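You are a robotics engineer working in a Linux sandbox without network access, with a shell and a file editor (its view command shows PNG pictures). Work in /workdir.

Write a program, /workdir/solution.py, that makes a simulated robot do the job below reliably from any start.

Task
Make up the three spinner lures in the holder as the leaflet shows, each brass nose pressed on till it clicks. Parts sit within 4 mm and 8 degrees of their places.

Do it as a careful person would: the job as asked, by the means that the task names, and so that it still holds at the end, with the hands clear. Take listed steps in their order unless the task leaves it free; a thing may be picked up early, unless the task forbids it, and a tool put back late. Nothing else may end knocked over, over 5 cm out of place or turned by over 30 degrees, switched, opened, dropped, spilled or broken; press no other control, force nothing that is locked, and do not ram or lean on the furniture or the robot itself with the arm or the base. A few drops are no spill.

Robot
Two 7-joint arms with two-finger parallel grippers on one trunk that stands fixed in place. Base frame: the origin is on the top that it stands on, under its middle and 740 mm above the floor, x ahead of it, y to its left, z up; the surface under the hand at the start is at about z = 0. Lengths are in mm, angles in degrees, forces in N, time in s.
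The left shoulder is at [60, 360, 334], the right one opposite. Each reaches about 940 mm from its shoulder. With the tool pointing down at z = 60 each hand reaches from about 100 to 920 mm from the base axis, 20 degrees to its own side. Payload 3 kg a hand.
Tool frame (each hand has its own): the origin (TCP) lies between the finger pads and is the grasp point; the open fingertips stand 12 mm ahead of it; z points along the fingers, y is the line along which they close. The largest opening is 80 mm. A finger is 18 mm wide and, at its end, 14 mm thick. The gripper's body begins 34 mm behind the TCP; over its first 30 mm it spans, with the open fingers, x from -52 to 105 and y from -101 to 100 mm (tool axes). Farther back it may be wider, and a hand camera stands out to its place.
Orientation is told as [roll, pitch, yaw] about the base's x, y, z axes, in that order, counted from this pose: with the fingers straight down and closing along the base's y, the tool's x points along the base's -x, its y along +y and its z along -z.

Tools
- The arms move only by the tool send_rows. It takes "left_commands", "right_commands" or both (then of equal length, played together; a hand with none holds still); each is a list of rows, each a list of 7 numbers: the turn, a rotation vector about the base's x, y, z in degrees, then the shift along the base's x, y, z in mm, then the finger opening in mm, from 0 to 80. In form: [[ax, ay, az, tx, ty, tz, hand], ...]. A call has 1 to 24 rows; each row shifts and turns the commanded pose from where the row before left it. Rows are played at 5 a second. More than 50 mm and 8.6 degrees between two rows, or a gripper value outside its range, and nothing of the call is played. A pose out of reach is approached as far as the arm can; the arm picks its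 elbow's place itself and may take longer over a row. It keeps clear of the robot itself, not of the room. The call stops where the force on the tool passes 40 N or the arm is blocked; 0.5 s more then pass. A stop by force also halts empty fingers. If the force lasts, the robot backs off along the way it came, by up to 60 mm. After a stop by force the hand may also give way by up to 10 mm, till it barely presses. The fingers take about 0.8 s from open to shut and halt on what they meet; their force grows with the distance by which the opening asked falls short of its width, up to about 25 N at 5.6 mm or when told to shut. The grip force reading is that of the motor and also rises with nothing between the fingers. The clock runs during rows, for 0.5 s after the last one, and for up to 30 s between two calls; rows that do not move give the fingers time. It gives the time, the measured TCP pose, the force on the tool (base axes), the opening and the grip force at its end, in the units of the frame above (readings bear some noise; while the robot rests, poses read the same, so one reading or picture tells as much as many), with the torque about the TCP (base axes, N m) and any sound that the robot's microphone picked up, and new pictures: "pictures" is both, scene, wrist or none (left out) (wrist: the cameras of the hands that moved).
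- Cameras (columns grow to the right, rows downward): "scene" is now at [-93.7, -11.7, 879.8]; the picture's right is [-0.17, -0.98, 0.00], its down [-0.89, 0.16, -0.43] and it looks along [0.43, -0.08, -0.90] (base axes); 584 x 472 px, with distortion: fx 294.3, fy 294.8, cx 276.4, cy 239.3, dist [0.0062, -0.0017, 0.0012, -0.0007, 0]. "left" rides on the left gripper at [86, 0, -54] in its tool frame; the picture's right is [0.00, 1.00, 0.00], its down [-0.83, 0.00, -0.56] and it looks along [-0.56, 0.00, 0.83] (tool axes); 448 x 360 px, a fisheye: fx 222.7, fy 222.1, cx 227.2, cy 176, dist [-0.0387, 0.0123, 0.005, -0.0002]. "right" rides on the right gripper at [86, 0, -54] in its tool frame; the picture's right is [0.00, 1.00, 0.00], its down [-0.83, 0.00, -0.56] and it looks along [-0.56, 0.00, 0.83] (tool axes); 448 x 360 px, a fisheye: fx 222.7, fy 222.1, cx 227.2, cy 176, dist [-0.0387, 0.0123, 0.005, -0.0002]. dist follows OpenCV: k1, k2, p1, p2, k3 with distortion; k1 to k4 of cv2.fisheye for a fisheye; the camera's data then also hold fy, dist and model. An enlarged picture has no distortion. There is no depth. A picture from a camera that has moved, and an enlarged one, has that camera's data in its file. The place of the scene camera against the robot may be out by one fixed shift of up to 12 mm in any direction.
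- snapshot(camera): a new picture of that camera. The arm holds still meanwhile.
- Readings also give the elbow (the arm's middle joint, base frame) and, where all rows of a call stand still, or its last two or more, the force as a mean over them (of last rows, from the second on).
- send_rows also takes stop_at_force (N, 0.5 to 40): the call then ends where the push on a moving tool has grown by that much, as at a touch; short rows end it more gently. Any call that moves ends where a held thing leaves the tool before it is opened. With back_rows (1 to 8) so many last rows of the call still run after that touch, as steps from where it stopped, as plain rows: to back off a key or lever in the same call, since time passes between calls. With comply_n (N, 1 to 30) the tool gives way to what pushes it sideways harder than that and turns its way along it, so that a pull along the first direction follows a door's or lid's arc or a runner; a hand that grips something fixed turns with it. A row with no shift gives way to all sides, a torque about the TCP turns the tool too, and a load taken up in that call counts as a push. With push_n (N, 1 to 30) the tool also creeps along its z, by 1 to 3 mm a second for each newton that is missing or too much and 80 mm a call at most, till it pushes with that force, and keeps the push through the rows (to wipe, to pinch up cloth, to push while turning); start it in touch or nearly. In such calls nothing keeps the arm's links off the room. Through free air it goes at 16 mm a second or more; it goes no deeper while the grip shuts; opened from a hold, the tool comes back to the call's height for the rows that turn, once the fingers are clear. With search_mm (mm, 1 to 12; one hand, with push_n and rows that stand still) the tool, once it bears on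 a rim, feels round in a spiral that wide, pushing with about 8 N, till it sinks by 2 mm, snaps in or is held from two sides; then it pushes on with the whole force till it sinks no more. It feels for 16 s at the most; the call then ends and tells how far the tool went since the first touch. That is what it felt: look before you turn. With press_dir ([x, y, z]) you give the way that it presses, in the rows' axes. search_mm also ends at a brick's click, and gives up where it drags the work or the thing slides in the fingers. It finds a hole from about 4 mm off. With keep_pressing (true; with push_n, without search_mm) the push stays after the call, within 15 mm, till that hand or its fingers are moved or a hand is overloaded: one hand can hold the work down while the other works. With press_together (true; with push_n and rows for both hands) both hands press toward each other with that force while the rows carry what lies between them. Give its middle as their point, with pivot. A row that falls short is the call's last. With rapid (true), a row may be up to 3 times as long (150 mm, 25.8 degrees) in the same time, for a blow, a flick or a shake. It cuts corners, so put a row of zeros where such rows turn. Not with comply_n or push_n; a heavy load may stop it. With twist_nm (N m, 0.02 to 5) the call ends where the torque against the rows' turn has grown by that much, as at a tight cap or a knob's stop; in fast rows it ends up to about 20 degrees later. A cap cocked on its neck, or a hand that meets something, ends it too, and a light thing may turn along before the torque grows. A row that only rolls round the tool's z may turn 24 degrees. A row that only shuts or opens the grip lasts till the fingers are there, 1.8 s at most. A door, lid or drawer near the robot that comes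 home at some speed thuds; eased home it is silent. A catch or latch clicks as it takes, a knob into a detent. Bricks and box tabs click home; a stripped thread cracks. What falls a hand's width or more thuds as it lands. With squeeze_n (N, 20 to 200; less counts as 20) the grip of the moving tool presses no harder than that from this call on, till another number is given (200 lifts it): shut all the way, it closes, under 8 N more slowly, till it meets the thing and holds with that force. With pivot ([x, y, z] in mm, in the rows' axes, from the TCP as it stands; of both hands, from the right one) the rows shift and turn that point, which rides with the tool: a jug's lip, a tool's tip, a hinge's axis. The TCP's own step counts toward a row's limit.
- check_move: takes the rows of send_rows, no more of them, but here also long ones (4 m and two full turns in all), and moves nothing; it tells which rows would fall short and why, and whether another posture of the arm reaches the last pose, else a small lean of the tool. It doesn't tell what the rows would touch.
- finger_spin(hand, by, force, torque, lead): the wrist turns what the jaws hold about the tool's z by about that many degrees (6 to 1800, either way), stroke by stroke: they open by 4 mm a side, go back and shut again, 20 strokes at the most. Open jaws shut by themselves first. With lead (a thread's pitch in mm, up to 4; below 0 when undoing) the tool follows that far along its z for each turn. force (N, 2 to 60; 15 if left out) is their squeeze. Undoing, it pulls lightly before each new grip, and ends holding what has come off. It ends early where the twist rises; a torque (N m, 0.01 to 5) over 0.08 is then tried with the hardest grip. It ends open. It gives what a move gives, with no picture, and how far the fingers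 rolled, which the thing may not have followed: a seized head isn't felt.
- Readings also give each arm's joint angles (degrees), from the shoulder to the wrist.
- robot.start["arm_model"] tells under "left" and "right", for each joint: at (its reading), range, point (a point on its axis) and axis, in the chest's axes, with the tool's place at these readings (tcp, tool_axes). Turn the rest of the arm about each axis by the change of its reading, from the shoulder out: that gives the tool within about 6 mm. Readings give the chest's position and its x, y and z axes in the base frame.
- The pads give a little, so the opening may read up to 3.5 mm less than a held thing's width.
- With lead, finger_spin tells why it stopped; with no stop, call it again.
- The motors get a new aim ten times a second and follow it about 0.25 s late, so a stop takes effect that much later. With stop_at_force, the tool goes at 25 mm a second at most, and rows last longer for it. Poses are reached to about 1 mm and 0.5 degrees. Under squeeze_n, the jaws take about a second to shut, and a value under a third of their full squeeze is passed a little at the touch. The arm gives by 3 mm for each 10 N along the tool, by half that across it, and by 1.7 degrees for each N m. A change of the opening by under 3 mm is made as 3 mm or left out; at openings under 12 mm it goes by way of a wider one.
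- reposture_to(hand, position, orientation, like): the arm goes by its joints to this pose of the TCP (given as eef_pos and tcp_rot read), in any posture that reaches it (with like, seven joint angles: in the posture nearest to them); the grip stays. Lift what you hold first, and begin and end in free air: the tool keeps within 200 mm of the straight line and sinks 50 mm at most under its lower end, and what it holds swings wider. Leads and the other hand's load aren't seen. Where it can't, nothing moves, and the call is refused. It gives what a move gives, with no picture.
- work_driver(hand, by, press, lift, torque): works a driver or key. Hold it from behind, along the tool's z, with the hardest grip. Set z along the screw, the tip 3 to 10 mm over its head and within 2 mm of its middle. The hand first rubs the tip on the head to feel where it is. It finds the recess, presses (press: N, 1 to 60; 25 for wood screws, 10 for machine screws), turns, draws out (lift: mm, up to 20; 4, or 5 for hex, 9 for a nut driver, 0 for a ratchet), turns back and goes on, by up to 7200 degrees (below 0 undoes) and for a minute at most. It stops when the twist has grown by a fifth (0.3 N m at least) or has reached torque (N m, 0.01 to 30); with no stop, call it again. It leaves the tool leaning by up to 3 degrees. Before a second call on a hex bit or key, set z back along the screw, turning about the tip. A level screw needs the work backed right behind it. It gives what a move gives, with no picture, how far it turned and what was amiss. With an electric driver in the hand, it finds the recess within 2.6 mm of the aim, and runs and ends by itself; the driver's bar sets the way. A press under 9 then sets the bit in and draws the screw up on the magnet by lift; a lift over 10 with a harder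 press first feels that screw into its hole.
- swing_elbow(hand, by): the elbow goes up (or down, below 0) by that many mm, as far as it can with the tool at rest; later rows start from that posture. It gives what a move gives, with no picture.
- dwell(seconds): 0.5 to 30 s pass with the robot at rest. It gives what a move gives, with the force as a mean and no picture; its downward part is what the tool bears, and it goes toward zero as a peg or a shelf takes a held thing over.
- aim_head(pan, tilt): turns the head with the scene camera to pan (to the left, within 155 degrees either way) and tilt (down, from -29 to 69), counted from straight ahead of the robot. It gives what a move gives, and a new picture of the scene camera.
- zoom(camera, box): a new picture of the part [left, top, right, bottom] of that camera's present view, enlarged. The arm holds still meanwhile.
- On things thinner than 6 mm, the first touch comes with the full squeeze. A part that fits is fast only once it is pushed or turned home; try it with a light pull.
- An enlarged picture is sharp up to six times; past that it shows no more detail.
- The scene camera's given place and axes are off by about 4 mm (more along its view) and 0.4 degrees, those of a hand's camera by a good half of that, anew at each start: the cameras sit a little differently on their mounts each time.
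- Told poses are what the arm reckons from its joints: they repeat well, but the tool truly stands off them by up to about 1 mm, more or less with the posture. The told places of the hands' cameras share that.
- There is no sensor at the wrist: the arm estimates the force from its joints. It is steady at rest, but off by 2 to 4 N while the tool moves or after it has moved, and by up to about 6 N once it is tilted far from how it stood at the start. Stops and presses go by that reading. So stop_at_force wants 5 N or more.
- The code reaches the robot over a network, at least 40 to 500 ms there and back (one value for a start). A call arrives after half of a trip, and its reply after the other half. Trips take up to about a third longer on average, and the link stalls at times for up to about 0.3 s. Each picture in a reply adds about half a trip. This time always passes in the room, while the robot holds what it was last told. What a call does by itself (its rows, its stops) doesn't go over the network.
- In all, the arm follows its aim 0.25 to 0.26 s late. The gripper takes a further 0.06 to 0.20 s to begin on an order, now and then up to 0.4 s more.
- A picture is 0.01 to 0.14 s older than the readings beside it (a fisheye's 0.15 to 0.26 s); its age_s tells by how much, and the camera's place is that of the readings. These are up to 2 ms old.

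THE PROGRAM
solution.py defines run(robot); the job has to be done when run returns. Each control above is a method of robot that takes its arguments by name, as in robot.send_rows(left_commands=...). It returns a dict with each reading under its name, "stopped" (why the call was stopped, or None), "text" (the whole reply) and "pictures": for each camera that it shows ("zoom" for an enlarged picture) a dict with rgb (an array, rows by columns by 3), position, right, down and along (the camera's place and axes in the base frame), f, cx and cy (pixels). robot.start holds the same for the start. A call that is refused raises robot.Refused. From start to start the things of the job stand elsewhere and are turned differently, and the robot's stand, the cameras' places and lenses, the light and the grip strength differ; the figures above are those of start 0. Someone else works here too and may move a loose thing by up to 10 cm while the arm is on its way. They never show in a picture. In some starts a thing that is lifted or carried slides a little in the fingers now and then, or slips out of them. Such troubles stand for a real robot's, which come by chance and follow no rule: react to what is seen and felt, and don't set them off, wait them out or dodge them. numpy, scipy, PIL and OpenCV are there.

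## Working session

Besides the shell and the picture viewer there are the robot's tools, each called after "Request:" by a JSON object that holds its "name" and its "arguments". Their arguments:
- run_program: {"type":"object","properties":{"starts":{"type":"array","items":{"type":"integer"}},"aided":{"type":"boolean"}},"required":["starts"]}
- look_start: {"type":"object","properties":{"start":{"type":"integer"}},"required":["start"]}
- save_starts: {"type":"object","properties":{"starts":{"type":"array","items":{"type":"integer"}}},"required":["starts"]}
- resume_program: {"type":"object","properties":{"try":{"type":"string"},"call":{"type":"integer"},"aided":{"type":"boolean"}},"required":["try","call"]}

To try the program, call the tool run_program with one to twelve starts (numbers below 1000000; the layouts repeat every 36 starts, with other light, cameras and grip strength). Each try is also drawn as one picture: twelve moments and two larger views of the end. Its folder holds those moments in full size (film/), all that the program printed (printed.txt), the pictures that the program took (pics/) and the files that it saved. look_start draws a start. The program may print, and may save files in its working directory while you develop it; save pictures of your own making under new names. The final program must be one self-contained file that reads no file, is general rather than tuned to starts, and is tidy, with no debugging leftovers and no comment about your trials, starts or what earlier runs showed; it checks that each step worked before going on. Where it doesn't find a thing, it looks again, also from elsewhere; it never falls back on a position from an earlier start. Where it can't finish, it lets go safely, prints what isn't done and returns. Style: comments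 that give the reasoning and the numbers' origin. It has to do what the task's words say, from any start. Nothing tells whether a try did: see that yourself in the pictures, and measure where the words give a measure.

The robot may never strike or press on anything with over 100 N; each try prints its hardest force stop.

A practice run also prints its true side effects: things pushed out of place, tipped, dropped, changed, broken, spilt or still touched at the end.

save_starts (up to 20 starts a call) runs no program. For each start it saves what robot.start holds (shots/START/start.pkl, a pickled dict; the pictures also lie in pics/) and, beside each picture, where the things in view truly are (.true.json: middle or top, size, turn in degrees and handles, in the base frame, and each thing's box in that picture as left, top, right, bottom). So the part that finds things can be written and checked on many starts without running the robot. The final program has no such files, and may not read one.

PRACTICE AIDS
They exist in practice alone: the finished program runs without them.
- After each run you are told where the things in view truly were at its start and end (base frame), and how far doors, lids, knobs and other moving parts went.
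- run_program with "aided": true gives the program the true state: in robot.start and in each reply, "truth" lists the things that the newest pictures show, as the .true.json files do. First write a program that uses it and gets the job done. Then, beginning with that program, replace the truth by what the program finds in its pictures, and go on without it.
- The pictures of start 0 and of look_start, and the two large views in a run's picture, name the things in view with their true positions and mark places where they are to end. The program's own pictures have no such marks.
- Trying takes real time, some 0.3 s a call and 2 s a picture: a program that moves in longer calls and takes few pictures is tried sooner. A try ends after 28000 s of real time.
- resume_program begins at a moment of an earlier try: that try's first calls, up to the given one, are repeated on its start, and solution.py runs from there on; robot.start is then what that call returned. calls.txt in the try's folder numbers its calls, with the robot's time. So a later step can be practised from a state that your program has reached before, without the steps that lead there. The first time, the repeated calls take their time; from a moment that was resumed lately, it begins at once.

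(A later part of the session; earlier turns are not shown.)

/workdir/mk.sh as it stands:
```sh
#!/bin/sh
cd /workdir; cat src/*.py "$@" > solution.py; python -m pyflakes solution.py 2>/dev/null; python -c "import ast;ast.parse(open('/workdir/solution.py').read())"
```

```bash
cd /workdir; cat src/h_know.py src/i_scout.py
```

```text
# ---------------------------------------------------------------------------------------------
# Telling the parts apart
# ---------------------------------------------------------------------------------------------

SURE = 0.55  # a part that is there bears out 0.6 to 0.9 of its outline, clutter up to 0.45


def attitudes(shape, leaning):
    """Axes in which the shape rests on a flat top or, if `leaning`, against an edge as well."""
    # Each entry: roll about the shape's x, pitch about its y, and the yaws worth telling apart.
    if shape is PROPELLER:
        flat = [(0, 0, range(0, 180, 10)), (90, 0, range(0, 180, 10))]
        more = [(roll, pitch, range(0, 180, 10)) for roll, pitch in ((30, 0), (-30, 0))]
        more += [(roll, 18, range(0, 360, 10)) for roll in (0, 45, 90, 135)]
    elif shape is NOSE:
        flat = [(0, 0, range(0, 180, 15)), (0, 90, range(0, 360, 12))]
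        more = [(0, pitch, range(0, 360, 12)) for pitch in (22, 45, 68, 112)]
    elif shape is BODY:
        flat = [(0, 0, [0]), (0, 90, range(0, 360, 5))]
        more = [(0, pitch, range(0, 360, 5)) for pitch in (70, 80, 98)]
    else:
        flat = [(0, 0, [0]), (0, 90, range(0, 180, 20))]
        more = [(0, pitch, range(0, 360, 30)) for pitch in (22, 45, 68)]
    return [turn(yaw * UP) @ turn([0, pitch, 0]) @ turn([roll, 0, 0])
            for roll, pitch, yaws in flat + (more if leaning else []) for yaw in yaws]


def recognise(pictures, place, shapes, obstacles, reach=14):
    """The best fit of any of the shapes with its middle within `reach` of the place, or None."""
    hidden = covered_by(obstacles, place)

    def guesses(shape, middle, leaning):
        return [Fit(shape, middle - axes @ shape.middle, axes) for axes in attitudes(shape, leaning)]

    fits = []
    for shape in shapes:
        # A part's middle may be anywhere from 5 above the bench to 7 above the holder.
        rough = scan(guesses(shape, at_height(place, 17), False), pictures, lattice(reach, 1.2, range(-12, 16, 3)), 1.2)[0]
        if rough.share > 0.2:
            close = scan(guesses(shape, rough.middle, True), pictures, lattice(4, 0.8, range(-4, 5, 2)))
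            close = close[:3] + [guess for guess in close[3:] if guess.tilt < 1][:1]
            close = [refine(guess, pictures, (2, 2, 2), (12, 12, 12), hidden=hidden) for guess in close]
            # A bead looks much the same from all sides; in doubt it stands as beads mostly do.
            fits.append(max(close, key=lambda fit: fit.share + 0.04 * (fit.tilt < 8)))
    # A straight edge can pass for a lying nose, but that nose would lie half inside something.
    fits = [fit for fit in fits if fit.share > SURE and fit.length > 30
            and not any(beside(thing, fit.middle) < 2 and fit.middle[2] < thing[-1] for thing in obstacles)]
    if not fits:
        return None
    fit = max(fits, key=lambda fit: fit.evidence)
    if fit.shape not in (NOSE, BODY) and fit.tilt > 90:
        fit = fit.turned(180 * fit.axes[:, 0])  # beads and propellers are alike at both ends
    return coloured(settled(fit), pictures)


def find_standing(guesses, pictures, hidden, reach, heights=(0,), sway=1):
    """A thing that stands like a guess, give or take `sway` degrees, within `reach` and at one of the heights; or None."""
    rough = scan(guesses, pictures, lattice(reach, 0.8, heights), hidden=hidden)[0]
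    fit = refine(rough, pictures, (2, 2, min(np.ptp(heights), 2)), (sway, sway, 5), hidden=hidden)
    return coloured(fit, pictures) if fit.share > SURE and fit.length > 15 else None


def find_hole(place, pictures):
    """The rim of the holder's hole that lies within 4 mm of the place, or None."""
    hole = refine(scan([Fit(HOLE, place, np.eye(3))], pictures, lattice(4, 0.5))[0], pictures, (2, 2, 0), (0, 0, 0))
    return hole if hole.share > 0.6 else None


def settled(fit):
    """A fit that is all but upright or lying is exactly so, and rests on the nearest top."""
    for pitch in (0, 90):
        if abs(fit.tilt - pitch) < 6:
            fit = fit.turned((fit.tilt - pitch) * unit(np.cross(fit.axes[:, 2], UP)))
    gaps = fit.points[:, 2].min() - LEVELS
    gap = gaps[np.abs(gaps).argmin()]
    return replace(fit, place=fit.place - gap * UP) if abs(gap) < 2.5 else fit


def tint_mismatch(rgb, surroundings, colour):
    rgb = np.asarray(rgb) + 4.0
    *hue, lightness = TINTS[colour]
    return np.sum((rgb / rgb.max() - hue) ** 2) + 0.03 * np.log(rgb.max() / (np.max(surroundings) + 4.0) / lightness) ** 2


def coloured(fit, pictures):
    inner, outer = [], []
    for picture in pictures:
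        mask = np.zeros(picture.rgb.shape[:2], np.uint8)
        for solid in fit.shape.solids[:3 if fit.shape is PROPELLER else 1]:
            pixels = picture.project(fit.place + solid @ fit.axes.T)
            cv2.fillConvexPoly(mask, cv2.convexHull(np.round(pixels).astype(np.int32)), 1)
        inner.append(picture.rgb[cv2.erode(mask, np.ones((5, 5))) > 0])
        outer.append(picture.rgb[mask == 0])
    inner, outer = (np.median(np.vstack(pixels), axis=0) for pixels in (inner, outer))
    return replace(fit, mismatch={colour: tint_mismatch(inner, outer, colour) for colour in PALETTE[fit.shape]})


def footprints(fit):
    """Obstacles that stand for a part."""
    if fit.shape is BODY and fit.tilt < 20:
        # As thick as the body all the way up: a thin wire would pass between the hand's balls.
        wire = 90 * fit.axes[:, 2]
        return [block(fit.place + wire / 2, yaw_of(wire), np.hypot(*wire[:2]), 0, fit.points[:, 2].max(), 7.5)]
    things = []
    for points in [fit.place + solid @ fit.axes.T for solid in fit.shape.solids] if fit.shape is BODY else [fit.points]:
        middle, (length, width), yaw = cv2.minAreaRect(points[:, :2].astype(np.float32))
        rounding = 0.4 * min(length, width)
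        things.append(block(middle, yaw, length - 2 * rounding, width - 2 * rounding, points[:, 2].max(), rounding))
    return things


def camera_error(sightings, spread, slack, places, guess=(), views=0):
    """Solve for a camera's error (see Picture.corrected) from where things showed in its pictures.

    `sightings` holds (number of the view, picture, key, apparent place). places(unknowns) gives
    the true places by their keys, and `guess` starts those unknowns off. The error is expected to
    be as large as `spread`, and each of the `views` to be out by `slack` on its own.
    """
    def misfit(values):
        error, unknowns, shifts = np.split(values, [6, 6 + len(guess)])
        true, shifts = places(unknowns), shifts.reshape(-1, 3)
        misses = [(picture.corrected(error).project(true[key] + shifts[view]) - picture.project(apparent))
                  / picture.pixels_per_mm(apparent) for view, picture, key, apparent in sightings]
        return np.r_[error / spread, shifts.ravel() / slack, np.ravel(misses) / (slack / 3)]

    values = least_squares(misfit, np.r_[np.zeros(6), guess, np.zeros(3 * views)], loss="soft_l1", f_scale=2.0).x
    return values[:6], values[6:6 + len(guess)]


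# ---------------------------------------------------------------------------------------------
# Keeping track of where everything is
# ---------------------------------------------------------------------------------------------

@dataclass(eq=False)
class Lure:
    mark: int                                  # index into MARKS
    hole: np.ndarray                           # the middle of its rim
    parts: dict = field(default_factory=dict)  # what sits on it so far, by shape
    clicked: bool = False
    trouble: str = ""                          # why the work on it was given up


class Scout:
    """Knows the bench and the parts on it, and takes the arms there. One arm is out at a time."""

    def __init__(self, robot):
        self.bench = Bench(robot)
        near, far = ("right", "left")[::self.bench.side]
        # Parked like this, the arms are out of each other's way and of the head camera's view.
        self.arms = [Arm(robot, far, [32, -42, 0, 135, 0, 87, 0]), Arm(robot, near, [-60, -10, 0, 125, 0, 65, 0])]
        self.active = None
        self.parts, self.lures = [], []
        self.unsure = []     # obstacles for bodies that may stand about unmeasured
        self.blanks = []     # places where a close look found nothing
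        self.sightings = []  # (place by a hand camera, place by the uncorrected head camera)

    def placed(self):
        return [fit for lure in self.lures for fit in lure.parts.values()]

    def obstacles(self, arm=None, without=()):
        things = self.bench.obstacles() + self.unsure
        things += [thing for fit in self.parts + self.placed() if fit not in without for thing in footprints(fit)]
        for other in self.arms:
            if arm not in (None, other):
                things += [post(other.base, 100, 750), post(other.home_place, 120, 900)]
        return things

    def park(self):
        if self.active:
            self.active.travel(self.obstacles(self.active), self.active.home)
            self.active = None

    def go(self, poses, load=()):
        """Bring an arm above the cheapest of the poses that it finds a way to, and return that."""
        poses = [pose for pose in poses if np.isfinite(pose.cost)]
        for _ in range(min(len(poses), 6)):
            pose = min(poses, key=lambda pose: pose.price)
            if pose.arm is not self.active:
                self.park()
                self.active = pose.arm
            try:
                pose.arm.travel(self.obstacles(pose.arm), pose.posture, load)
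                return pose
            except Setback:
                pose.shun()
                poses.remove(pose)
        raise Setback("no arm finds a way there")

    def viewpoints(self, arm, place, yaws, tilts, distances, spread, subject=None):
        """Poses that aim the hand camera at the place, dearer the more of it is hidden from them."""
        grid = np.array(list(itertools.product(yaws, tilts, distances)), float)
        axes = np.array([tool_axes(yaw, tilt) for yaw, tilt, _ in grid])
        poses = arm.rate(self.obstacles(arm), place - axes[:, :, 2] * grid[:, 2:], axes, arm.gap,
                         shifts=[(0, y, 8) for y in np.linspace(-spread - 6, spread + 6, 5)])
        hidden, ring = covered_by(self.obstacles(without=[subject]), place), place + circle(9, 3, sides=6)[:6]
        for pose, (_, tilt, distance) in zip(poses, grid):
            if np.isfinite(pose.cost):
                eyes = [pose.place + pose.axes @ (arm.mount[0] + [0, side * spread, 0]) for side in (-1, 1)]
                pose.cost += 0.4 * distance + 0.2 * abs(tilt) + sum(60 * hidden(ring, eye).mean() for eye in eyes)
                pose.cost += 0.04 * np.abs(pose.posture - arm.posture).sum()
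        return poses

    def glance(self, place, reach, subject=None, like=None):
        """Two close pictures of a place, and the pose they were taken from.

        An arm's error changes with its posture, so what is to be gripped in the pose `like` is
        best measured from one much like it.
        """
        yaws = np.arange(0, 360, 30) + (yaw_of(like.axes[:, 1]) if like else 0)
        poses = [pose for arm in ([like.arm] if like else self.arms)
                 for pose in self.viewpoints(arm, place, yaws, (-15, 0, 15, 30, 45), (55, 85, 125), 28, subject)]
        for pose in poses if like else ():
            pose.cost += 0.25 * np.abs(pose.posture - like.posture).sum()
        pose = self.go(poses)
        try:
            return pose.arm.look_twice(place, reach, 28), pose
        except Setback:
            pose.shun()
            raise

    def set_up(self):
        """Map the bench, set the cameras right on the holder and read its marks."""
        bench = self.bench
        if not bench.tiles:
            for arm in self.arms:
                arm.move(at_height(arm.place, max(arm.place[2], 400)), step=45)
                arm.set_fingers(30)
                arm.travel(bench.obstacles(), arm.home)
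        self.park()
        bench.photograph()
        bench.map()
        self.unsure = [block(bench.rack.place, yaw_of(bench.rack.axes[:, 0]), 2 * RACK_PITCH, 0, WIRE_TIP, 20)]
        apparent = bench.uncorrected(at_height(bench.holder.place, HOLDER_TOP))
        pictures = [picture for arm in self.arms[::-1] for picture in self.calibrate(arm)]
        self.sightings = [(at_height(bench.holder.place, HOLDER_TOP), apparent)]
        self.correct_head()
        self.read_marks(pictures)

    def calibrate(self, arm):
        """Find a hand camera's error, and the holder's place, from views of the holes from all round."""
        holder, pictures, sightings = self.bench.holder, [], []
        middle, arm.camera_error = at_height(holder.place, HOLDER_TOP), np.zeros(6)
        for yaw in yaw_of(self.bench.inward) + np.arange(0, 360, 60):
            try:
                self.go(self.viewpoints(arm, middle, yaw + np.array([-15, 0, 15]), (-25, -12, 0, 15, 30), (60, 90), 0))
            except Setback:
                continue
            pictures.append(arm.look(middle, 85))
            guesses = [Fit(HOLES, holder.place, turn(change * UP) @ holder.axes) for change in (-1.5, 0, 1.5)]
            row = scan(guesses, pictures[-1:], lattice(24, 1), blur=1.2)[0]
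            for k in (-1, 0, 1):
                hole = find_hole(row.place + row.axes @ [k * HOLE_PITCH, 0, HOLDER_TOP], pictures[-1:])
                if hole:
                    sightings.append((len(pictures) - 1, pictures[-1], k, hole.place))
        if len(sightings) < 7:
            raise Setback(f"the {arm.side} camera does not see the holder's holes")

        def holes(pose):
            return {k: at_height(pose, HOLDER_TOP) + k * HOLE_PITCH * heading(pose[2]) for k in (-1, 0, 1)}

        # The mounts are out by some 2.5 mm and 0.25 degrees, the arm by 0.35 mm from view to view.
        arm.camera_error, pose = camera_error(sightings, np.repeat([2.5, 0.25], 3), 0.35, holes,
                                              [*holder.place[:2], yaw_of(holder.axes[:, 0])], len(pictures))
        self.bench.holder = Fit(HOLDER, at_height(pose, 0), turn(pose[2] * UP))
        return [picture.corrected(arm.camera_error) for picture in pictures]

    def correct_head(self):
        """Set the head camera right by what the hand cameras have measured, and map the bench anew."""
        places = [place for place, _ in self.sightings]
        sightings = [(index, self.bench.tiles[0], index, apparent) for index, (_, apparent) in enumerate(self.sightings)]
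        self.bench.camera_error, _ = camera_error(sightings, np.repeat([8, 0.4], 3), 1.2, lambda _: places, views=len(places))
        self.bench.map()

    def read_marks(self, pictures):
        """Each hole has a coloured mark below it, on the holder's front."""
        holder, mismatch = self.bench.holder, np.zeros((3, 3))
        holes = [holder.place + holder.axes @ [k * HOLE_PITCH, 0, HOLDER_TOP] for k in (-1, 0, 1)]
        front = -np.sign(holder.axes[:, 1] @ self.bench.inward) * holder.axes[:, 1]
        patch = 24 * front + np.array([[holder.axes @ [x, 0, z] for x in (-6, 0, 6)] for z in (-14, -12, -10)])
        for picture, (column, hole) in itertools.product(pictures, enumerate(holes)):
            colours, inside = picture.sample(hole + patch)
            if inside.all() and unit(picture.eye - hole - patch[1, 1]) @ front > 0.2:
                rgb, surroundings = (np.median(pixels, axis=(0, 1)) for pixels in (colours, picture.rgb))
                mismatch[:, column] += [tint_mismatch(rgb, surroundings, colour) for colour in MARKS]
        if not mismatch.all():
            raise Setback("the holder's marks are not to be seen")
        self.lures = [Lure(mark, holes[column]) for mark, column in zip(*linear_sum_assignment(mismatch))]

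    def inspect(self, place, shapes, subject=None, like=None):
        """Look closely at a place, and list what is found there in place of `subject`.

        With no shapes given, the place is the foot of a standing body.
        """
        obstacles = self.obstacles(without=[subject])
        if shapes:
            pictures, pose = self.glance(place, 36, subject, like)
            fit = recognise(pictures, place, shapes, obstacles)
        else:
            pictures, pose = self.glance(place + 45 * UP, 55, subject, like)
            hidden = covered_by([self.bench.outline(self.bench.rack)], place)
            # The rack's holes are wide enough for a body to lean by 15 degrees.
            leans = [np.zeros(3)] + [lean * heading(yaw) for lean in (9, 14) for yaw in range(0, 360, 15)]
            fit = find_standing([Fit(BODY, place, turn(lean)) for lean in leans], pictures, hidden, 14, sway=2)
            fit = fit and settled(fit)
        if fit is None:
            pose.shun()  # so that a second look comes from elsewhere
        self.parts = [part for part in self.parts if part is not subject
                      and not (fit and level_distance(part.middle, fit.middle) < 8)] + [fit] * bool(fit)
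        return fit

    def remeasure(self, part, like=None):
        standing = part.shape is BODY and part.tilt < 20
        fit = self.inspect(*((part.place, []) if standing else (part.middle, [part.shape])), part, like)
        if fit is None:
            self.unsure += [post(part.place, 30, WIRE_TIP)] * standing
            raise Setback(f"the {part.shape.name} is no longer where it was")
        return fit

    def lacking(self, shape):
        """The lures that still wait for such a part."""
        return [lure for lure in self.lures if shape not in lure.parts and not lure.trouble]

    def missing(self):
        return [shape for shape in SEAT if sum(part.shape is shape for part in self.parts) < len(self.lacking(shape))]

    def take_stock(self):
        """Measure the bodies in the rack, then whatever stands out in the head camera's pictures."""
        rack = self.bench.rack
        slots = [rack.place + rack.axes @ [k * RACK_PITCH, 0, RACK_FLOOR] for k in (-1, 0, 1)]
        slots = [slot for slot in slots if all(level_distance(slot, part.place) > 12 for part in self.parts)]
        for slot in slots:
            if BODY in self.missing():
                self.unsure = [post(other, 25, WIRE_TIP) for other in slots]
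                self.inspect(slot, [])
        self.follow(self.bench.pictures)

    def follow(self, pictures, from_head=True):
        """Inspect the blobs in the pictures that no known part explains, until nothing is missing."""
        standing = [thing for fit in self.parts + self.placed() if fit.points[:, 2].max() > 45 for thing in footprints(fit)]
        leads = [(strength - 0.2 * sum(level_distance(place, blank) < 10 for blank in self.blanks), place)
                 for strength, place in self.bench.blobs(pictures, standing)]
        # Blobs over 0.3 are parts, and are taken in one pass along the bench; weaker ones may be.
        for strength, place in sorted(leads, key=lambda lead: (-min(lead[0], 0.3), lead[1] @ self.bench.along)):
            missing = self.missing()
            if BODY not in missing:
                self.unsure = []
            if not missing or strength < 0:
                break
            if any(beside(thing, place) < 6 for part in self.parts for thing in footprints(part)):
                continue
            try:
                fit = self.inspect(place, [shape for shape in SEAT if shape is not BODY or BODY in missing])
            except Setback:
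                fit = None
            if fit is None:
                self.blanks.append(place)
            elif from_head:
                self.sightings.append((fit.middle, self.bench.uncorrected(place)))
        if BODY not in self.missing():
            self.unsure = []

    def survey(self):
        self.park()
        self.bench.photograph()
        self.bench.map()
        self.take_stock()

    def sweep(self):
        """Go over the bench with the hand cameras, which see what is hidden from the head."""
        pictures = []
        for inward, along in itertools.product((-100, 100, 300), (0, 200, 400, 600, 800)):
            place = self.bench.spot(inward, along)
            try:
                pose = self.go([pose for arm in self.arms
                                for pose in self.viewpoints(arm, place, range(0, 360, 45), (0, 20, 40), (200,), 0)])
                pictures.append(pose.arm.look(place, 125))
            except Setback:
                continue
        self.follow(pictures, from_head=False)

    def find(self, shape, lure):
        """The part of that shape for the lure. It is searched for if need be."""
        for search in (self.survey, self.sweep, None):
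            lures, parts = self.lacking(shape), [part for part in self.parts if part.shape is shape]
            colours = [PALETTE[shape][other.mark] for other in lures]
            mismatch = np.reshape([part.mismatch[colour] for colour in colours for part in parts], (len(lures), len(parts)))
            for row, column in zip(*linear_sum_assignment(mismatch)):
                # In a full set, the best sharing out is safer than one part's own best match.
                if lures[row] is lure and (parts[column].colour == colours[row]
                                           or len(parts) >= len(lures) and mismatch[row, column] < 0.1):
                    return parts[column]
            if search:
                search()
        raise Lost(f"the {PALETTE[shape][lure.mark]} {shape.name} is nowhere to be seen")
```

```bash
cd /workdir; cat src/j_plan.py; head -c 18000 src/k_job.py
```

```text
# ---------------------------------------------------------------------------------------------
# Planning grips
# ---------------------------------------------------------------------------------------------

YAWS = np.arange(0, 360, 15.0)
LIFT = 40.0   # a grip is come down on from this high: enough to draw a body from the rack
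HOVER = 12.0  # a part's height over the wire or the hole while both are measured


@dataclass(eq=False)
class Grip:
    pose: Pose
    tilt: float
    opening: float
    width: float  # of the part between the pads
    held: Fit     # the part in the tool frame

    @property
    def load(self):
        return [np.c_[self.held.points, np.full(len(self.held.points), 2.0)]]


def finger_reach(tilt):
    """Height of the TCP at which the fingers' lowest corner is 1.5 above the ground."""
    return 1.5 + 12 * np.cos(np.radians(tilt)) + 9 * abs(np.sin(np.radians(tilt)))


def holds(part):
    """Ways to take a part, the usual one first: (point between the pads, yaws of the hand, width)."""
    def closing(direction):
        return yaw_of(direction) + np.array([90.0, -90.0])

    shape, bore = part.shape, part.axes[:, 2]
    if shape is PROPELLER:
        # By the hub's sides, the blades' tips or the hub's ends, whichever lie about level.
        return [(part.middle, closing(part.axes[:, k]), width) for k, width in ((1, 10.8), (0, 42.6), (2, 10))
                if abs(part.axes[2, k]) < 0.6]
    # A lying nose is taken near its shoulder, so that its foot stands out beyond the fingers.
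    height, width = {BODY: (68, 2.1), NOSE: (7 if part.tilt < 1 else 11.5, 12.7), BIG_BEAD: (7, 15.6), SMALL_BEAD: (5.5, 12.8)}[shape]
    ways = [(part.place + height * bore, YAWS if part.tilt < 1 else closing(np.cross(UP, bore)), width)]
    if shape is not BODY and abs(bore[2]) < 0.45:
        length = shape.points[:, 2].max()
        ways.append((part.place + length / 2 * bore, closing(bore), length))
    return ways


def grips(arm, part, obstacles, rough):
    """The arm's grips on a part, best first: for threading it or, if `rough`, for shifting it."""
    ground, found = max(part.points[:, 2].min(), 0), []
    tilts = (-30, -24, -12, 0, 12, 24, 36, 45, 50) if rough else (-24, -12, 0, 12, 24)
    # Each entry: play beside the part, shift along the pads, rise, and what that costs.
    variants = [(6, 0, 0, 0), (3, 0, 0, 10), (3, 4, 0, 18), (3, -4, 0, 18)]
    variants += [(2.5, shift, 3.8, 40) for shift in (0, 5, -5)] if rough else []
    for rank, (point, yaws, width) in enumerate(holds(part) if rough else holds(part)[:int(part.tilt < (20 if part.shape is BODY else 1))]):
        untried = list(itertools.product(yaws, tilts))
        for play, shift, rise, extra in variants:
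            places, opening = [], max(width + 2 * play, 13)
            for yaw, tilt in untried:
                z = max(point[2], ground + finger_reach(tilt))
                # The pads' lowest corner is to stay under a part that lies low.
                back = max(12 * np.sin(np.radians(tilt)) - 9 * np.cos(np.radians(tilt)), 0) * (z > point[2])
                places.append(at_height(point, z + rise) + (back + shift) * heading(yaw))
            poses = arm.rate(obstacles, places, [tool_axes(*angles) for angles in untried], opening, LIFT)
            for pose, (_, tilt) in zip(poses, untried):
                if np.isfinite(pose.cost):
                    pose.cost += extra + 0.3 * abs(tilt) + 15 * rank
                    found.append(Grip(pose, tilt, opening, width, part.seen_from(pose.place, pose.axes)))
            untried = [angles for angles, pose in zip(untried, poses) if pose.room < 4]
    return sorted(found, key=lambda grip: grip.pose.price)


def distinct(grips):
    """Of grips that hold the part alike, only the first."""
    first = {}
    for grip in grips:
        held = grip.held
        spin = np.abs(held.axes[1, :2]) * (held.shape in (PROPELLER, NOSE))
        first.setdefault((grip.opening, *np.round(np.r_[held.place / 20, held.axes[:, 2], spin], 1)), grip)
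    return list(first.values())


def rated(candidates, obstacles):
    """(price, grip, pose) for those of the (grip, place, axes, rise, extra cost) that can be done."""
    plans = []
    for opening in {candidate[0].opening for candidate in candidates}:
        chosen, places, axes, rises, extras = zip(*(c for c in candidates if c[0].opening == opening))
        for grip, pose, extra in zip(chosen, chosen[0].pose.arm.rate(obstacles, places, axes, opening, rises), extras):
            pose.cost += extra
            if np.isfinite(pose.cost):
                plans.append((grip.pose.price + pose.price, grip, pose))
    return plans


def threadings(grips, lure, holder, obstacles):
    """Plans for letting go of the part on the lure."""
    candidates = []
    for grip in distinct(grips):
        held, seat = grip.held, SEAT[grip.held.shape]
        entry = HOLDER_TOP if held.shape is BODY else WIRE_TIP
        # The leaflet draws blades and eyes in line with the holder.
        for yaw in yaw_of(holder.axes[:, 0]) + np.array([0, 180]) if held.shape in (PROPELLER, NOSE) else YAWS:
            axes = turn(yaw * UP) @ held.axes.T
            seated = at_height(lure.hole, seat) - axes @ held.place
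            # Beads and propellers slide down by themselves. The palm is 34 behind the TCP and has
            # to stay above the wire's tip.
            least = max(WIRE_TIP - 28 - seated[2], 1)
            for drop in [0] if held.shape in (BODY, NOSE) else [least, least + 10]:
                candidates.append((grip, seated + drop * UP, axes, entry + HOVER - seat - drop, drop))
    return rated(candidates, obstacles)


def rights_itself(part):
    """Whether a part let go like this comes to stand. A body tips at 9 degrees, the others past 33."""
    slant = part.tilt if part.shape in (NOSE, BODY) else min(part.tilt, 180 - part.tilt)
    return slant < (3 if part.shape is BODY else 23)


def set_downs(grip):
    """Tilts at which the part can be put down: (tilt, the TCP's place from the spot at yaw 0, cost)."""
    held = grip.held
    bore = held.axes[:, 2] * (1 if held.shape in (NOSE, BODY) else -np.sign(held.axes[2, 2]))
    upright = np.degrees(np.arctan2(bore[0], -bore[2]))
    costs = {grip.tilt: 90}  # where it cannot be stood up, it is put down as it was
    for span in ((-50, 50), (-30, 45), (-24, 24), (-12, 12)):
        tilt = np.clip(upright, *span)
        if rights_itself(held.carried(np.zeros(3), tool_axes(0, tilt))):
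            costs[tilt] = 1.2 * abs(tilt - upright)
    options = []
    for tilt, cost in costs.items():
        carried = held.carried(np.zeros(3), tool_axes(0, tilt))
        resting = 0.3 - carried.points[:, 2].min()
        drop = max(finger_reach(tilt) - resting, 0)
        if tilt >= -30 or held.shape is BODY:  # or else the camera would meet the bench first
            options.append((tilt, at_height(-carried.middle, resting + drop), cost + 3 * drop))
    return options


def settings(grip, spot, obstacles):
    """Plans for putting the part down on a spot."""
    return rated([(grip, spot + turn(yaw * UP) @ offset, tool_axes(yaw, tilt), LIFT, cost)
                  for tilt, offset, cost in set_downs(grip) for yaw in YAWS], obstacles)


def best(plans):
    return min(plans, key=lambda plan: plan[0], default=(np.inf, None, None))


# ---------------------------------------------------------------------------------------------
# The job
# ---------------------------------------------------------------------------------------------

ATTEMPTS = 10  # for each part; shifting it counts as one

# Where to feel for the way in. A bore or a hole takes what is within 1 to 1.3 mm of its middle;
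# pictures are least sure along the line of sight, which is the first coordinate here.
PECKS = [radius * heading(yaw) for radius, yaws in ((0, [0]), (1.6, (0, 180, 60, 240, 120, 300)), (3.2, (0, 180)),
                                                    (2.8, range(30, 360, 60)), (4.8, (0, 180))) for yaw in yaws]


class Job:
    def __init__(self, robot):
        self.scout = Scout(robot)
        self.bench = self.scout.bench
        self.grip = None  # while a part is held

    @property
    def arm(self):
        return self.scout.active

    # Choosing

    def obstacles_later(self, arm, part):
        """What will stand round a part once the bodies are in the holder."""
        bodies = [other for other in self.scout.parts if other.shape is BODY]
        top = SEAT[NOSE] + 27 if part.shape is NOSE else WIRE_TIP
        return self.scout.obstacles(arm, [part, *bodies]) + [post(lure.hole, 8, top) for lure in self.scout.lures]

    def shifting_grip(self, part, arms, later=False):
        """The price and the best grip for putting a part somewhere else."""
        found = [grip for arm in arms for grip in
                 grips(arm, part, self.obstacles_later(arm, part) if later else self.scout.obstacles(arm, [part]), rough=True)]
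        return best((grip.pose.price + cost, grip, None) for grip in distinct(found) for _, _, cost in set_downs(grip))[:2]

    def choose(self, part, lure, arms, reluctance):
        """A grip on the part or None, and whether the part can go straight to the lure in it."""
        price, grip, _ = best(plan for arm in arms for plan in threadings(
            grips(arm, part, self.scout.obstacles(arm, [part]), rough=False),
            lure, self.bench.holder, self.scout.obstacles(arm, lure.parts.values())))
        if price > reluctance:
            shifting_price, shifting_grip = self.shifting_grip(part, arms)
            if shifting_price + reluctance < price:
                return shifting_grip, False
        return grip, True

    def spots(self, part):
        """Clear places to put a part on, the best first: roomy, and well within both arms' reach."""
        spots = self.bench.spot(*np.meshgrid(np.arange(-60, 320, 20.0), np.arange(60, 720, 20.0))).reshape(-1, 3)
        room = np.min([beside(obstacle, spots) / (130 if obstacle[-1] > 45 else 70)
                       for obstacle in self.obstacles_later(self.arm, part) + self.scout.obstacles(self.arm)], axis=0)
        cost = 100 * np.maximum(1 - room, 0) + 0.02 * level_distance(spots.T, self.arm.place)
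        for arm in (self.arm, self.scout.arms[0]):
            cost += 0.3 * np.maximum(np.abs(level_distance(spots.T, arm.base) - 540) - 140, 0)
        chosen = []
        for index in np.argsort(cost):
            if len(chosen) < 8 and room[index] > 0.2 and all(level_distance(spots[index], spot) > 45 for spot in chosen):
                chosen.append(spots[index])
        return chosen

    # Handling

    def check_hold(self):
        if abs(self.arm.gap - self.grip.width) > min(2.5, 0.7 * self.grip.width):
            name = self.grip.held.shape.name
            if self.arm.gap > 0.6:
                raise Setback(f"the {name} has turned in the fingers")
            self.grip = None
            raise Setback(f"the {name} is not in the fingers")

    def pick(self, part, grip):
        arm, pose = grip.pose.arm, grip.pose
        self.scout.go([pose])
        arm.set_fingers(grip.opening)
        down = (arm.move(pose.place + 8 * UP, pose.axes, step=5, touch=8) and arm.move(pose.place, step=2, touch=7))
        if down:
            arm.trim(pose.place)
            arm.set_fingers(0)
        if not down or abs(arm.gap - grip.width) > min(2.5, 0.7 * grip.width):
            pose.shun()
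            message = f"the fingers closed to {arm.gap} mm" if down else "the hand met something"
            arm.set_fingers(grip.opening)
            raise Setback(f"{message} in taking the {part.shape.name}")
        # Closing centres the part between the pads.
        held = part.seen_from(arm.place, arm.axes)
        self.grip = replace(grip, held=replace(held, place=held.place + [0, grip.held.middle[1] - held.middle[1], 0]))
        self.scout.parts.remove(part)
        arm.move(pose.place + LIFT * UP, step=10)
        self.check_hold()

    def let_go(self, z):
        """Open the fingers and rise to z. Returns where the part was left."""
        arm, grip, self.grip = self.arm, self.grip, None
        part = grip.held.carried(arm.place, arm.axes)
        arm.set_fingers(grip.opening)
        arm.move(at_height(arm.aim, z), step=10)
        return part

    def put_down(self):
        """Put the held part where it can best be taken from again, standing if it can, or else back."""
        scout, arm, grip, far = self.scout, self.arm, self.grip, self.scout.arms[0]
        poses = [replace(grip.pose, cost=1000)]
        for spot in self.spots(grip.held):
            plans = sorted(settings(grip, spot, scout.obstacles(arm)), key=lambda plan: plan[0])
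            standing = [pose for _, _, pose in plans if rights_itself(grip.held.carried(pose.place, pose.axes))]
            if standing:
                onward = grips(far, Fit(grip.held.shape, spot, np.eye(3)), self.obstacles_later(far, grip.held), rough=False)
                poses += [replace(pose, cost=pose.cost + (onward[0].pose.cost if onward else 200)) for pose in standing]
            else:
                for _, _, pose in plans[:12:2]:
                    onward, _ = self.shifting_grip(settled(grip.held.carried(pose.place, pose.axes)), scout.arms, later=True)
                    poses.append(replace(pose, cost=pose.cost + min(onward, 200) - 80))
            if min(pose.price for pose in poses) < 90:
                break
        pose = scout.go(poses, grip.load)
        if arm.gap < 0.6:
            self.check_hold()
        if arm.move(pose.place + 12 * UP, pose.axes, step=5, touch=8):
            arm.move(pose.place, step=1.5, touch=5.5)
        part = self.let_go(pose.place[2] + LIFT)
        scout.parts.append(part)
        scout.remeasure(part)

    def look_in_hand(self):
        """Measure how the part sits in the fingers now."""
        arm, held = self.arm, self.grip.held
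        expected = held.carried(arm.place, arm.axes)
        pictures = [arm.look(expected.middle + 10 * UP * (held.shape is BODY), 45 if held.shape is BODY else 28)]

        def hidden(points, _):
            local = (points - arm.place) @ arm.axes
            return (np.abs(local[:, 1]) > arm.gap / 2 - 0.5) & (local[:, 2] < 14)

        # One view tells little along its line of sight; a part is likelier to have slid down than aside.
        frame = np.c_[np.cross(arm.axes[:, 1], UP), arm.axes[:, 1], UP]
        shifts = np.array(list(itertools.product([0], (-1, -0.5, 0, 0.5, 1), np.arange(-12, 6, 0.5)))) @ frame.T
        sway = 0.7 if held.shape is BODY else 4
        guesses = [held.carried(arm.place, turn(k * 2.5 * sway * frame[:, 1]) @ arm.axes) for k in (0, -1, 1, -2, 2)]
        fits = [refine(guess, pictures, (0.4, 1.5, 3), (0.7, sway, 3), frame, hidden=hidden)
                for guess in (scan([guess], pictures, shifts, 0.5, hidden)[0] for guess in guesses)]
        fit = max(fits, key=lambda fit: fit.share + 0.08 * (fit is fits[0]))
        if fit.share > SURE:
            self.grip.held = fit.seen_from(arm.place, arm.axes)
        return self.grip.held.carried(arm.place, arm.axes)

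    def find_entry(self, lure):
        """Measure the tip of the lure's wire or, while it has none, the middle of its hole."""
        if not lure.parts:
            hole = find_hole(lure.hole, self.arm.look_twice(lure.hole, 30, 20))
            return hole and hole.place
        body = lure.parts[BODY]
        bare = max([HOLDER_TOP + 10] + [fit.points[:, 2].max() + 1 for fit in lure.parts.values() if fit is not body])
        pictures = self.arm.look_twice(at_height(body.place, (bare + WIRE_TIP) / 2), (WIRE_TIP - bare) / 2 + 15, 20)
        body = find_standing([replace(body, place=at_height(body.place, SEAT[BODY]))], pictures, lambda points, _: points[:, 2] < bare, 5)
        return body and body.place + 90 * body.axes[:, 2]

    def thread(self, lure):
        """Bring the held part onto the lure's wire, or a body into its hole, and let go."""
        scout, arm, grip = self.scout, self.arm, self.grip
        shape = grip.held.shape
        plans = threadings([grip], lure, self.bench.holder, scout.obstacles(arm, lure.parts.values()))
        pose = scout.go([pose for _, _, pose in plans], grip.load)
        hover = pose.place + pose.rise * UP
        release = grip.held.carried(pose.place, pose.axes).place[2]
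        self.check_hold()
        entry = self.find_entry(lure)
        arm.move(hover, pose.axes)
        self.check_hold()
        part = self.look_in_hand()
        if entry is None or part.tilt > 12:
            pose.shun()
            raise Setback("the way in is not to be seen" if entry is None else f"the {shape.name} has turned in the fingers")
        axes = turn(part.tilt * unit(np.cross(part.axes[:, 2], UP))) @ pose.axes if part.tilt > 3 else pose.axes
        mouth, sight = axes @ grip.held.place, turn((yaw_of(axes[:, 1]) - 90) * UP)
        arm.heard.clear()
        for peck in PECKS:
            above = entry + sight @ peck + 3.5 * UP - mouth
            arm.move(above, axes, step=5)
            arm.trim(above)
            self.check_hold()
            if arm.move(arm.aim - 10 * UP, step=1, touch=5.5):
                break
            arm.move(at_height(arm.aim, above[2]), step=5)
        else:
            pose.shun()
            raise Setback(f"the {shape.name} does not go on")
        arm.move(at_height(arm.aim, release - mouth[2]), step=1 if shape is NOSE else 2, touch=7)
        if shape is NOSE:
            self.press(lure)
        self.check_seat(lure, self.let_go(max(hover[2], WIRE_TIP + 22) + 13 * (shape is NOSE)), close=True)

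    def press(self, lure):
        """Push down on the nose, a millimetre at a time, until it clicks.

        The arm gives by 0.3 mm for each newton, so ten steps come to about 30 N. The nose itself
        has 1.2 mm to go: more means that it slides in the fingers.
        """
        arm, start = self.arm, self.arm.place[2]
        for _ in range(10):
            if any("snap" in sound or "click" in sound for sound in arm.heard) or start - arm.place[2] > 3:
                break
            arm.move(arm.aim - UP, loaded=True)
        lure.clicked = any("snap" in sound or "click" in sound for sound in arm.heard)
        arm.move(at_height(arm.aim, arm.place[2]), loaded=True)

    def press_with_fingertips(self, lure):
        """Press on the eye of a nose that the grip alone did not get home."""
        nose = lure.parts[NOSE]
        axes = [tool_axes(yaw) for yaw in YAWS]
        place = nose.place + (27 + 12) * UP
        pose = self.scout.go([pose for arm in self.scout.arms for pose in
                              arm.rate(self.scout.obstacles(arm, lure.parts.values()), [place] * len(axes), axes, 0, 15)])
        arm = pose.arm
        arm.set_fingers(0)
        arm.trim(place + 15 * UP)
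        arm.heard.clear()
        if not arm.move(arm.aim - 20 * UP, step=1, touch=5.5):
            self.press(lure)
        arm.move(place + 20 * UP, step=10)
        arm.set_fingers(20)
        self.check_seat(lure, nose)

    def check_seat(self, lure, part, close=False):
        """See that the part sits on the lure: from where the hand is, if `close`, then from elsewhere."""
        shape, known = part.shape, part.shape in lure.parts
        guess = Fit(shape, at_height(lure.hole, SEAT[shape]), turn(yaw_of(part.axes[:, 0]) * UP))
        guesses = [guess.turned(yaw * UP) for yaw in (range(0, 180, 10) if shape is PROPELLER else [0])]
        hidden = covered_by([self.bench.outline(self.bench.holder)], guess.place)
        middle, reach = (guess.place + 50 * UP, 50) if shape is BODY else (guess.middle, 34)
        lure.parts.setdefault(shape, guess)
        try:
            for here in (close, False):
                pictures = self.arm.look_twice(middle, reach, 20) if here else self.scout.glance(middle, reach, lure.parts[shape])[0]
                fit = find_standing(guesses, pictures, hidden, 4 + SEAT[shape] / 8, range(-4, 14), 1 if shape is BODY else 4)
                if fit:
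                    break
        finally:
            if not known:
                del lure.parts[shape]
        if not fit:
            raise Setback(f"the {shape.name} is not to be seen on the {MARKS[lure.mark]} lure")
        lure.parts[shape] = fit
        if abs(fit.place[2] - SEAT[shape]) > 3.5:
            lure.trouble = f"its {shape.name} sits {fit.place[2] - SEAT[shape]:+.0f} mm off its height"

    def recover(self):
        """After a setback: get the hand clear, and put down what it still holds."""
        arm = self.arm
        try:
            if arm and arm.place[2] < 135:
                arm.move(arm.place + LIFT * UP, arm.axes, step=10)
            if self.grip and arm.gap < 0.6:
                self.grip = None
            if self.grip:
                self.put_down()
        except Setback as setback:
            print(setback)

    # The steps

    def shift(self, part, grip):
        part = self.scout.remeasure(part, grip.pose)
        _, grip = self.shifting_grip(part, [grip.pose.arm])
        if grip is None:
            raise Setback(f"no room to take the {part.shape.name}")
        self.pick(part, grip)
        self.put_down()

    def clear_holder(self):
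        """Move away the parts that the wires would make hard to get at."""
        for part in list(self.scout.parts):
            if part.shape is not BODY and beside(self.bench.outline(self.bench.holder), part.middle) < 60:
                later, _ = self.shifting_grip(part, self.scout.arms, later=True)
                now, grip = self.shifting_grip(part, self.scout.arms) if later > 45 else (np.inf, None)
                if now + 20 < later:
                    print(f"moving the {part.colour} {part.shape.name} away from the holder")
                    self.shift(part, grip)

    def make_room(self, part):
        for other in sorted(self.scout.parts, key=lambda other: level_distance(other.middle, part.middle)):
            if other is not part and level_distance(other.middle, part.middle) < 110:
                _, grip = self.shifting_grip(other, self.scout.arms)
                if grip:
                    return self.shift(other, grip)
        raise Setback(f"no room to take the {part.colour} {part.shape.name}")

    def advance(self, shape, lure, attempt):
        """Do the next thing toward getting such a part onto the lure."""
        scout = self.scout
        if shape in lure.parts:
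            return self.press_with_fingertips(lure)
        if shape is BODY and attempt < 3:
            self.clear_holder()
        if attempt and shape in scout.missing():
            # A part that slipped out over the wire may have found its own way.
            try:
                return self.check_seat(lure, Fit(shape, lure.hole, self.bench.holder.axes))
            except Setback:
                pass
        part, reluctance = scout.find(shape, lure), 70 + 25 * attempt
        grip, _ = self.choose(part, lure, scout.arms, reluctance)
        if grip is None:
            return self.make_room(part)
        part = scout.remeasure(part, grip.pose)
        if part.colour != PALETTE[shape][lure.mark] and scout.find(shape, lure) is not part:
            return
        grip, direct = self.choose(part, lure, [grip.pose.arm], reluctance)
        if grip:
            self.pick(part, grip)
            self.thread(lure) if direct else self.put_down()

    def attempt(self, action, *arguments):
        """Run a step. Returns what went wrong, if anything."""
        try:
            if self.grip:
                self.put_down()
            action(*arguments)
        except Setback as setback:
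            print(setback)
            self.recover()
            return setback

    def do(self):
        scout = self.scout
        for step in (scout.set_up, scout.take_stock, scout.correct_head):
            if all(self.attempt(step) for _ in range(3)) and not scout.lures:
                return
        for (shape, _, colours), lure in itertools.product(LEAFLET, scout.lures):
            setbacks = []
            for attempt in itertools.count():
                if lure.trouble or shape in lure.parts and (lure.clicked or shape is not NOSE):
                    break
                if attempt == ATTEMPTS or sum(isinstance(setback, Lost) for setback in setbacks) == 2:
                    lure.trouble = str(setbacks[-1]) if setbacks else f"its {shape.name} could not be fitted"
                else:
                    setbacks += filter(None, [self.attempt(self.advance, shape, lure, attempt)])
            if not lure.trouble:
                print(f"{MARKS[lure.mark]} lure: {colours[lure.mark]} {shape.name} in place")


def run(robot):
    job = Job(robot)
    job.do()
    job.attempt(job.scout.park)
    for lure in job.scout.lures:
        print(f"The {MARKS[lure.mark]} lure is " + (f"not done: {lure.trouble}." if lure.trouble else "done."))
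    if not job.scout.lures:
        print("No lure is done: the holder could not be measured.")
```

```bash
cd /workdir; tail -c +18001 src/k_job.py; ls runs | tail -5; ls dev
```

```text
018_start125
018_start126
018_start127
019_start144
020_start144
cal.pkl
cam.py
d1.py
d2.py
data.py
ed.py
f1.py
hook.py
lib.py
mont.py
off.py
ov.py
s1.py
s2.py
sv.py
t1.py
t10.py
t11.py
t12.py
t2.py
t3.py
t4.py
t5.py
t6.py
t7.py
t8.py
t9.py
world0.pkl
world1.pkl
```

```bash
cd /workdir; ./mk.sh dev/hook.py; cat dev/sv.py dev/off.py dev/lib.py
```

```text
exec(open('/workdir/dev/lib.py').read())
SH={s.name:s for s in (BODY,BIG_BEAD,SMALL_BEAD,PROPELLER,NOSE)}
def load(d): return pickle.load(open(d+'/save.pkl','rb'))
def fit_of(e): return e['fit'] and Fit(SH[e['fit'][0]],e['fit'][1],e['fit'][2],e['fit'][3])
if __name__=='__main__':
    S=load(sys.argv[1]); lo,hi=int(sys.argv[2]),int(sys.argv[3]); kinds=sys.argv[4].split(',') if len(sys.argv)>4 else None
    ims=[]
    for e in S:
        if lo<=e['n']<=hi and (not kinds or e['kind'] in kinds):
            for p in e['pics']:
                p=dec(p); f=fit_of(e); im=overlay(p,[f] if f else []); cv2.putText(im,'%d %s'%(e['n'],e['kind']),(4,18),0,.6,(0,255,255),2); ims.append(im)
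    mont(ims[:20],'/workdir/v/m.png',5 if len(ims)>8 else 4,.7 if len(ims)>8 else .85)
# offline world from the truth of the saved runs: checks the planner on all shown layouts
exec(open('/workdir/dev/lib.py').read())
cal=pickle.load(open('/workdir/dev/cal.pkl','rb'))
def world(d):
    D,r,b=loadrun(d); job=Job(r); job.scout.bench=job.bench=b; s=job.scout
    c=np.mean([cal[d,k][6:8] for k in('left','right')],axis=0); shift=np.r_[c-b.holder.place[:2],0]
    for f in [b.holder,b.rack,*b.boards]: f.place=f.place+shift
    for a in s.arms: a.posture=a.home.copy(); a.gap=25; a.place=a.home_place
    s.lures=[Lure(k,b.holder.place+b.holder.axes@[(k-1)*60,0,24]) for k in range(3)]
    for l in D['looks']:
        P=[dec(p).corrected(cal[d,l['side']][:6]) for p in l['pics']]; X=l['place']+shift
        if l['strength']==1:
            f=find_standing([Fit(BODY,at_height(X,4),np.eye(3))],P,covered_by([b.outline(b.rack)],X),14); f=f and settled(f)
        else: f=recognise(P,X,[BIG_BEAD,SMALL_BEAD,PROPELLER,NOSE],b.obstacles())
        if f and all(level_distance(f.middle,p.middle)>8 for p in s.parts): s.parts.append(f)
    return job
if __name__=='__main__':
    out={}
    for d in sorted(glob.glob('runs/01[678]*'),key=lambda s:s[-3:])[int(sys.argv[1])::2]:
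        job=world(d); b=job.bench
        out[d]=dict(parts=[(p.shape.name,p.place,p.axes,p.mismatch,p.share) for p in job.scout.parts],big=[(f.place,f.axes) for f in [b.holder,b.rack,*b.boards]]); print(d,len(job.scout.parts),[round(p.tilt) for p in job.scout.parts],flush=True)
    pickle.dump(out,open('dev/world%s.pkl'%sys.argv[1],'wb'))
import pickle,sys,glob,time,json,os
sys.path.insert(0,'/workdir/dev')
import numpy as np
from mont import mont
np.set_printoptions(precision=2,suppress=True,linewidth=170)
exec(''.join(open(f).read() for f in sorted(glob.glob('/workdir/src/*.py')))); exec(open('/workdir/dev/ov.py').read())
def dec(d):
    p=object.__new__(Picture); p.rgb=cv2.imdecode(d['png'],1); p.eye,p.axes,p.focal,p.centre=d['eye'],d['axes'],d['focal'],d['centre']; p.fisheye=False; p.edge_maps={}; return p
class FakeRobot:
    Refused=RuntimeError
    def __init__(s,start): s.start=dict(start); s.start['pictures']={k:dict(rgb=np.zeros((360,448,3),np.uint8),position=[0,0,0],right=[1,0,0],down=[0,1,0],along=[0,0,1],f=222,cx=224,cy=180) for k in('left','right')}
def loadrun(d,cls=None):
    D=pickle.load(open(d+'/data.pkl','rb')); r=FakeRobot(D['start']); b=(cls or Bench)(r)
    b.tiles=[dec(t) for t in D['tiles']]; b.holder=Fit(HOLDER,*D['holder']); b.rack=Fit(RACK,*D['rack']); b.boards=[Fit(BOARD,*x) for x in D['boards']]; b.leaflet=D['leaf']
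    return D,r,b
```

Request:
{"name": "run_program", "arguments": {"starts": [146,149,152,154], "aided": true}}

```text
start 146: the program ran to its end; ended at 2240 s after 1156 calls; force stops 0; side effects: none; picture: runs/021_start146/film.png
truly, at the start (base frame, mm): yellow lure body middle [410.0, 89.0, 49.0], turned -103.0 degrees; big red bead middle [262.0, -62.0, 7.0], turned 144.0 degrees; gold propeller middle [559.0, 182.0, 5.0], turned 55.0 degrees; small black bead middle [569.0, 129.0, 6.0], turned -139.0 degrees; green lure body middle [433.0, 190.0, 49.0], turned -103.0 degrees; big orange bead middle [421.0, 412.0, 7.0], turned -176.0 degrees; silver propeller middle [361.0, -55.0, 5.0], turned 77.0 degrees; blue lure body middle [422.0, 140.0, 49.0], turned -103.0 degrees; big pink bead middle [305.0, -42.0, 7.0], turned 86.0 degrees; gold propeller middle [410.0, 334.0, 5.0], turned -21.0 degrees; small yellow bead middle [615.0, 455.0, 6.0], turned -115.0 degrees; brass nose middle [371.0, 7.0, 7.0], turned 29.0 degrees; brass nose middle [543.0, 493.0, 7.0], turned -69.0 degrees; brass nose middle [480.0, 45.0, 7.0], turned -105.0 degrees; bead board middle [548.0, 350.0, 9.0], turned -135.0 degrees; leaflet middle [621.0, -10.0, 133.0], turned -131.0 degrees
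truly, at the end (base frame, mm): yellow lure body middle [389.0, 262.0, 51.0], turned -89.0 degrees; gold propeller middle [389.0, 261.0, 65.0], turned -135.0 degrees; small black bead middle [389.0, 262.0, 76.0], turned 53.0 degrees; green lure body middle [346.0, 220.0, 51.0], turned 23.0 degrees; big orange bead middle [346.0, 220.0, 53.0], turned 131.0 degrees; silver propeller middle [346.0, 220.0, 65.0], turned -135.0 degrees; small white bead middle [195.0, 266.0, 6.0], turned 169.0 degrees; blue lure body middle [304.0, 177.0, 51.0], turned 139.0 degrees; big pink bead middle [304.0, 177.0, 53.0], turned -154.0 degrees; gold propeller middle [304.0, 177.0, 65.0], turned 46.0 degrees; small yellow bead middle [304.0, 176.0, 76.0], turned 156.0 degrees; brass nose middle [326.0, -44.0, 6.0], turned -167.0 degrees; brass nose middle [543.0, 493.0, 7.0], turned -69.0 degrees; brass nose middle [480.0, 45.0, 7.0], turned -105.0 degrees; bead board middle [216.0, 18.0, 9.0], turned -135.0 degrees; lure body rack middle [421.0, 139.0, 9.0], turned -103.0 degrees
no arm finds a way there
no arm finds a way there
no arm finds a way there
no arm finds a way there
no arm finds a way there
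no arm finds a way there
no arm finds a way there
no arm finds a way there
no arm finds a way there
no arm finds a way there
no arm finds a way there
CAP

start 149: the program ran to its end; ended at 2576 s after 1152 calls; force stops 0; side effects: none; picture: runs/021_start149/film.png
truly, at the start (base frame, mm): yellow lure body middle [391.0, 101.0, 49.0], turned -135.0 degrees; big red bead middle [351.0, 146.0, 7.0], turned -94.0 degrees; gold propeller middle [565.0, 514.0, 5.0], turned 88.0 degrees; small black bead middle [479.0, 387.0, 6.0], turned -44.0 degrees; green lure body middle [464.0, 175.0, 49.0], turned -135.0 degrees; big orange bead middle [408.0, 190.0, 7.0], turned 172.0 degrees; silver propeller middle [233.0, 146.0, 5.0], turned -56.0 degrees; small white bead middle [255.0, 15.0, 18.0], turned 147.0 degrees; blue lure body middle [428.0, 138.0, 49.0], turned -135.0 degrees; big pink bead middle [501.0, 125.0, 7.0], turned 104.0 degrees; gold propeller middle [460.0, 278.0, 5.0], turned -79.0 degrees; small yellow bead middle [343.0, 429.0, 6.0], turned 5.0 degrees; brass nose middle [294.0, -66.0, 7.0], turned 153.0 degrees; brass nose middle [575.0, 225.0, 19.0], turned 33.0 degrees; brass nose middle [135.0, 92.0, 7.0], turned -168.0 degrees; leaflet middle [618.0, 18.0, 133.0], turned -132.0 degrees
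truly, at the end (base frame, mm): yellow lure body middle [389.0, 261.0, 51.0], turned 120.0 degrees; big red bead middle [389.0, 261.0, 53.0], turned -48.0 degrees; gold propeller middle [389.0, 262.0, 65.0], turned 45.0 degrees; small black bead middle [388.0, 261.0, 76.0], turned -60.0 degrees; green lure body middle [346.0, 220.0, 51.0], turned -120.0 degrees; big orange bead middle [346.0, 221.0, 53.0], turned -85.0 degrees; silver propeller middle [346.0, 219.0, 65.0], turned 45.0 degrees; small white bead middle [346.0, 219.0, 76.0], turned -124.0 degrees; blue lure body middle [304.0, 177.0, 51.0], turned 105.0 degrees; big pink bead middle [304.0, 177.0, 53.0], turned 149.0 degrees; gold propeller middle [303.0, 177.0, 65.0], turned -134.0 degrees; small yellow bead middle [304.0, 178.0, 76.0], turned -59.0 degrees; brass nose middle [151.0, 127.0, 6.0], turned -118.0 degrees; brass nose middle [368.0, -1.0, 6.0], turned 15.0 degrees; brass nose middle [324.0, -73.0, 14.0], turned -126.0 degrees; lure body rack middle [428.0, 138.0, 9.0], turned -135.0 degrees
no arm finds a way there
no arm finds a way there
no arm finds a way there
no arm finds a way there
no arm finds a way there
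no arm finds a way there
CAP

start 152: the simulator could not run this start; take another

start 154: the simulator could not run this start; take another
```

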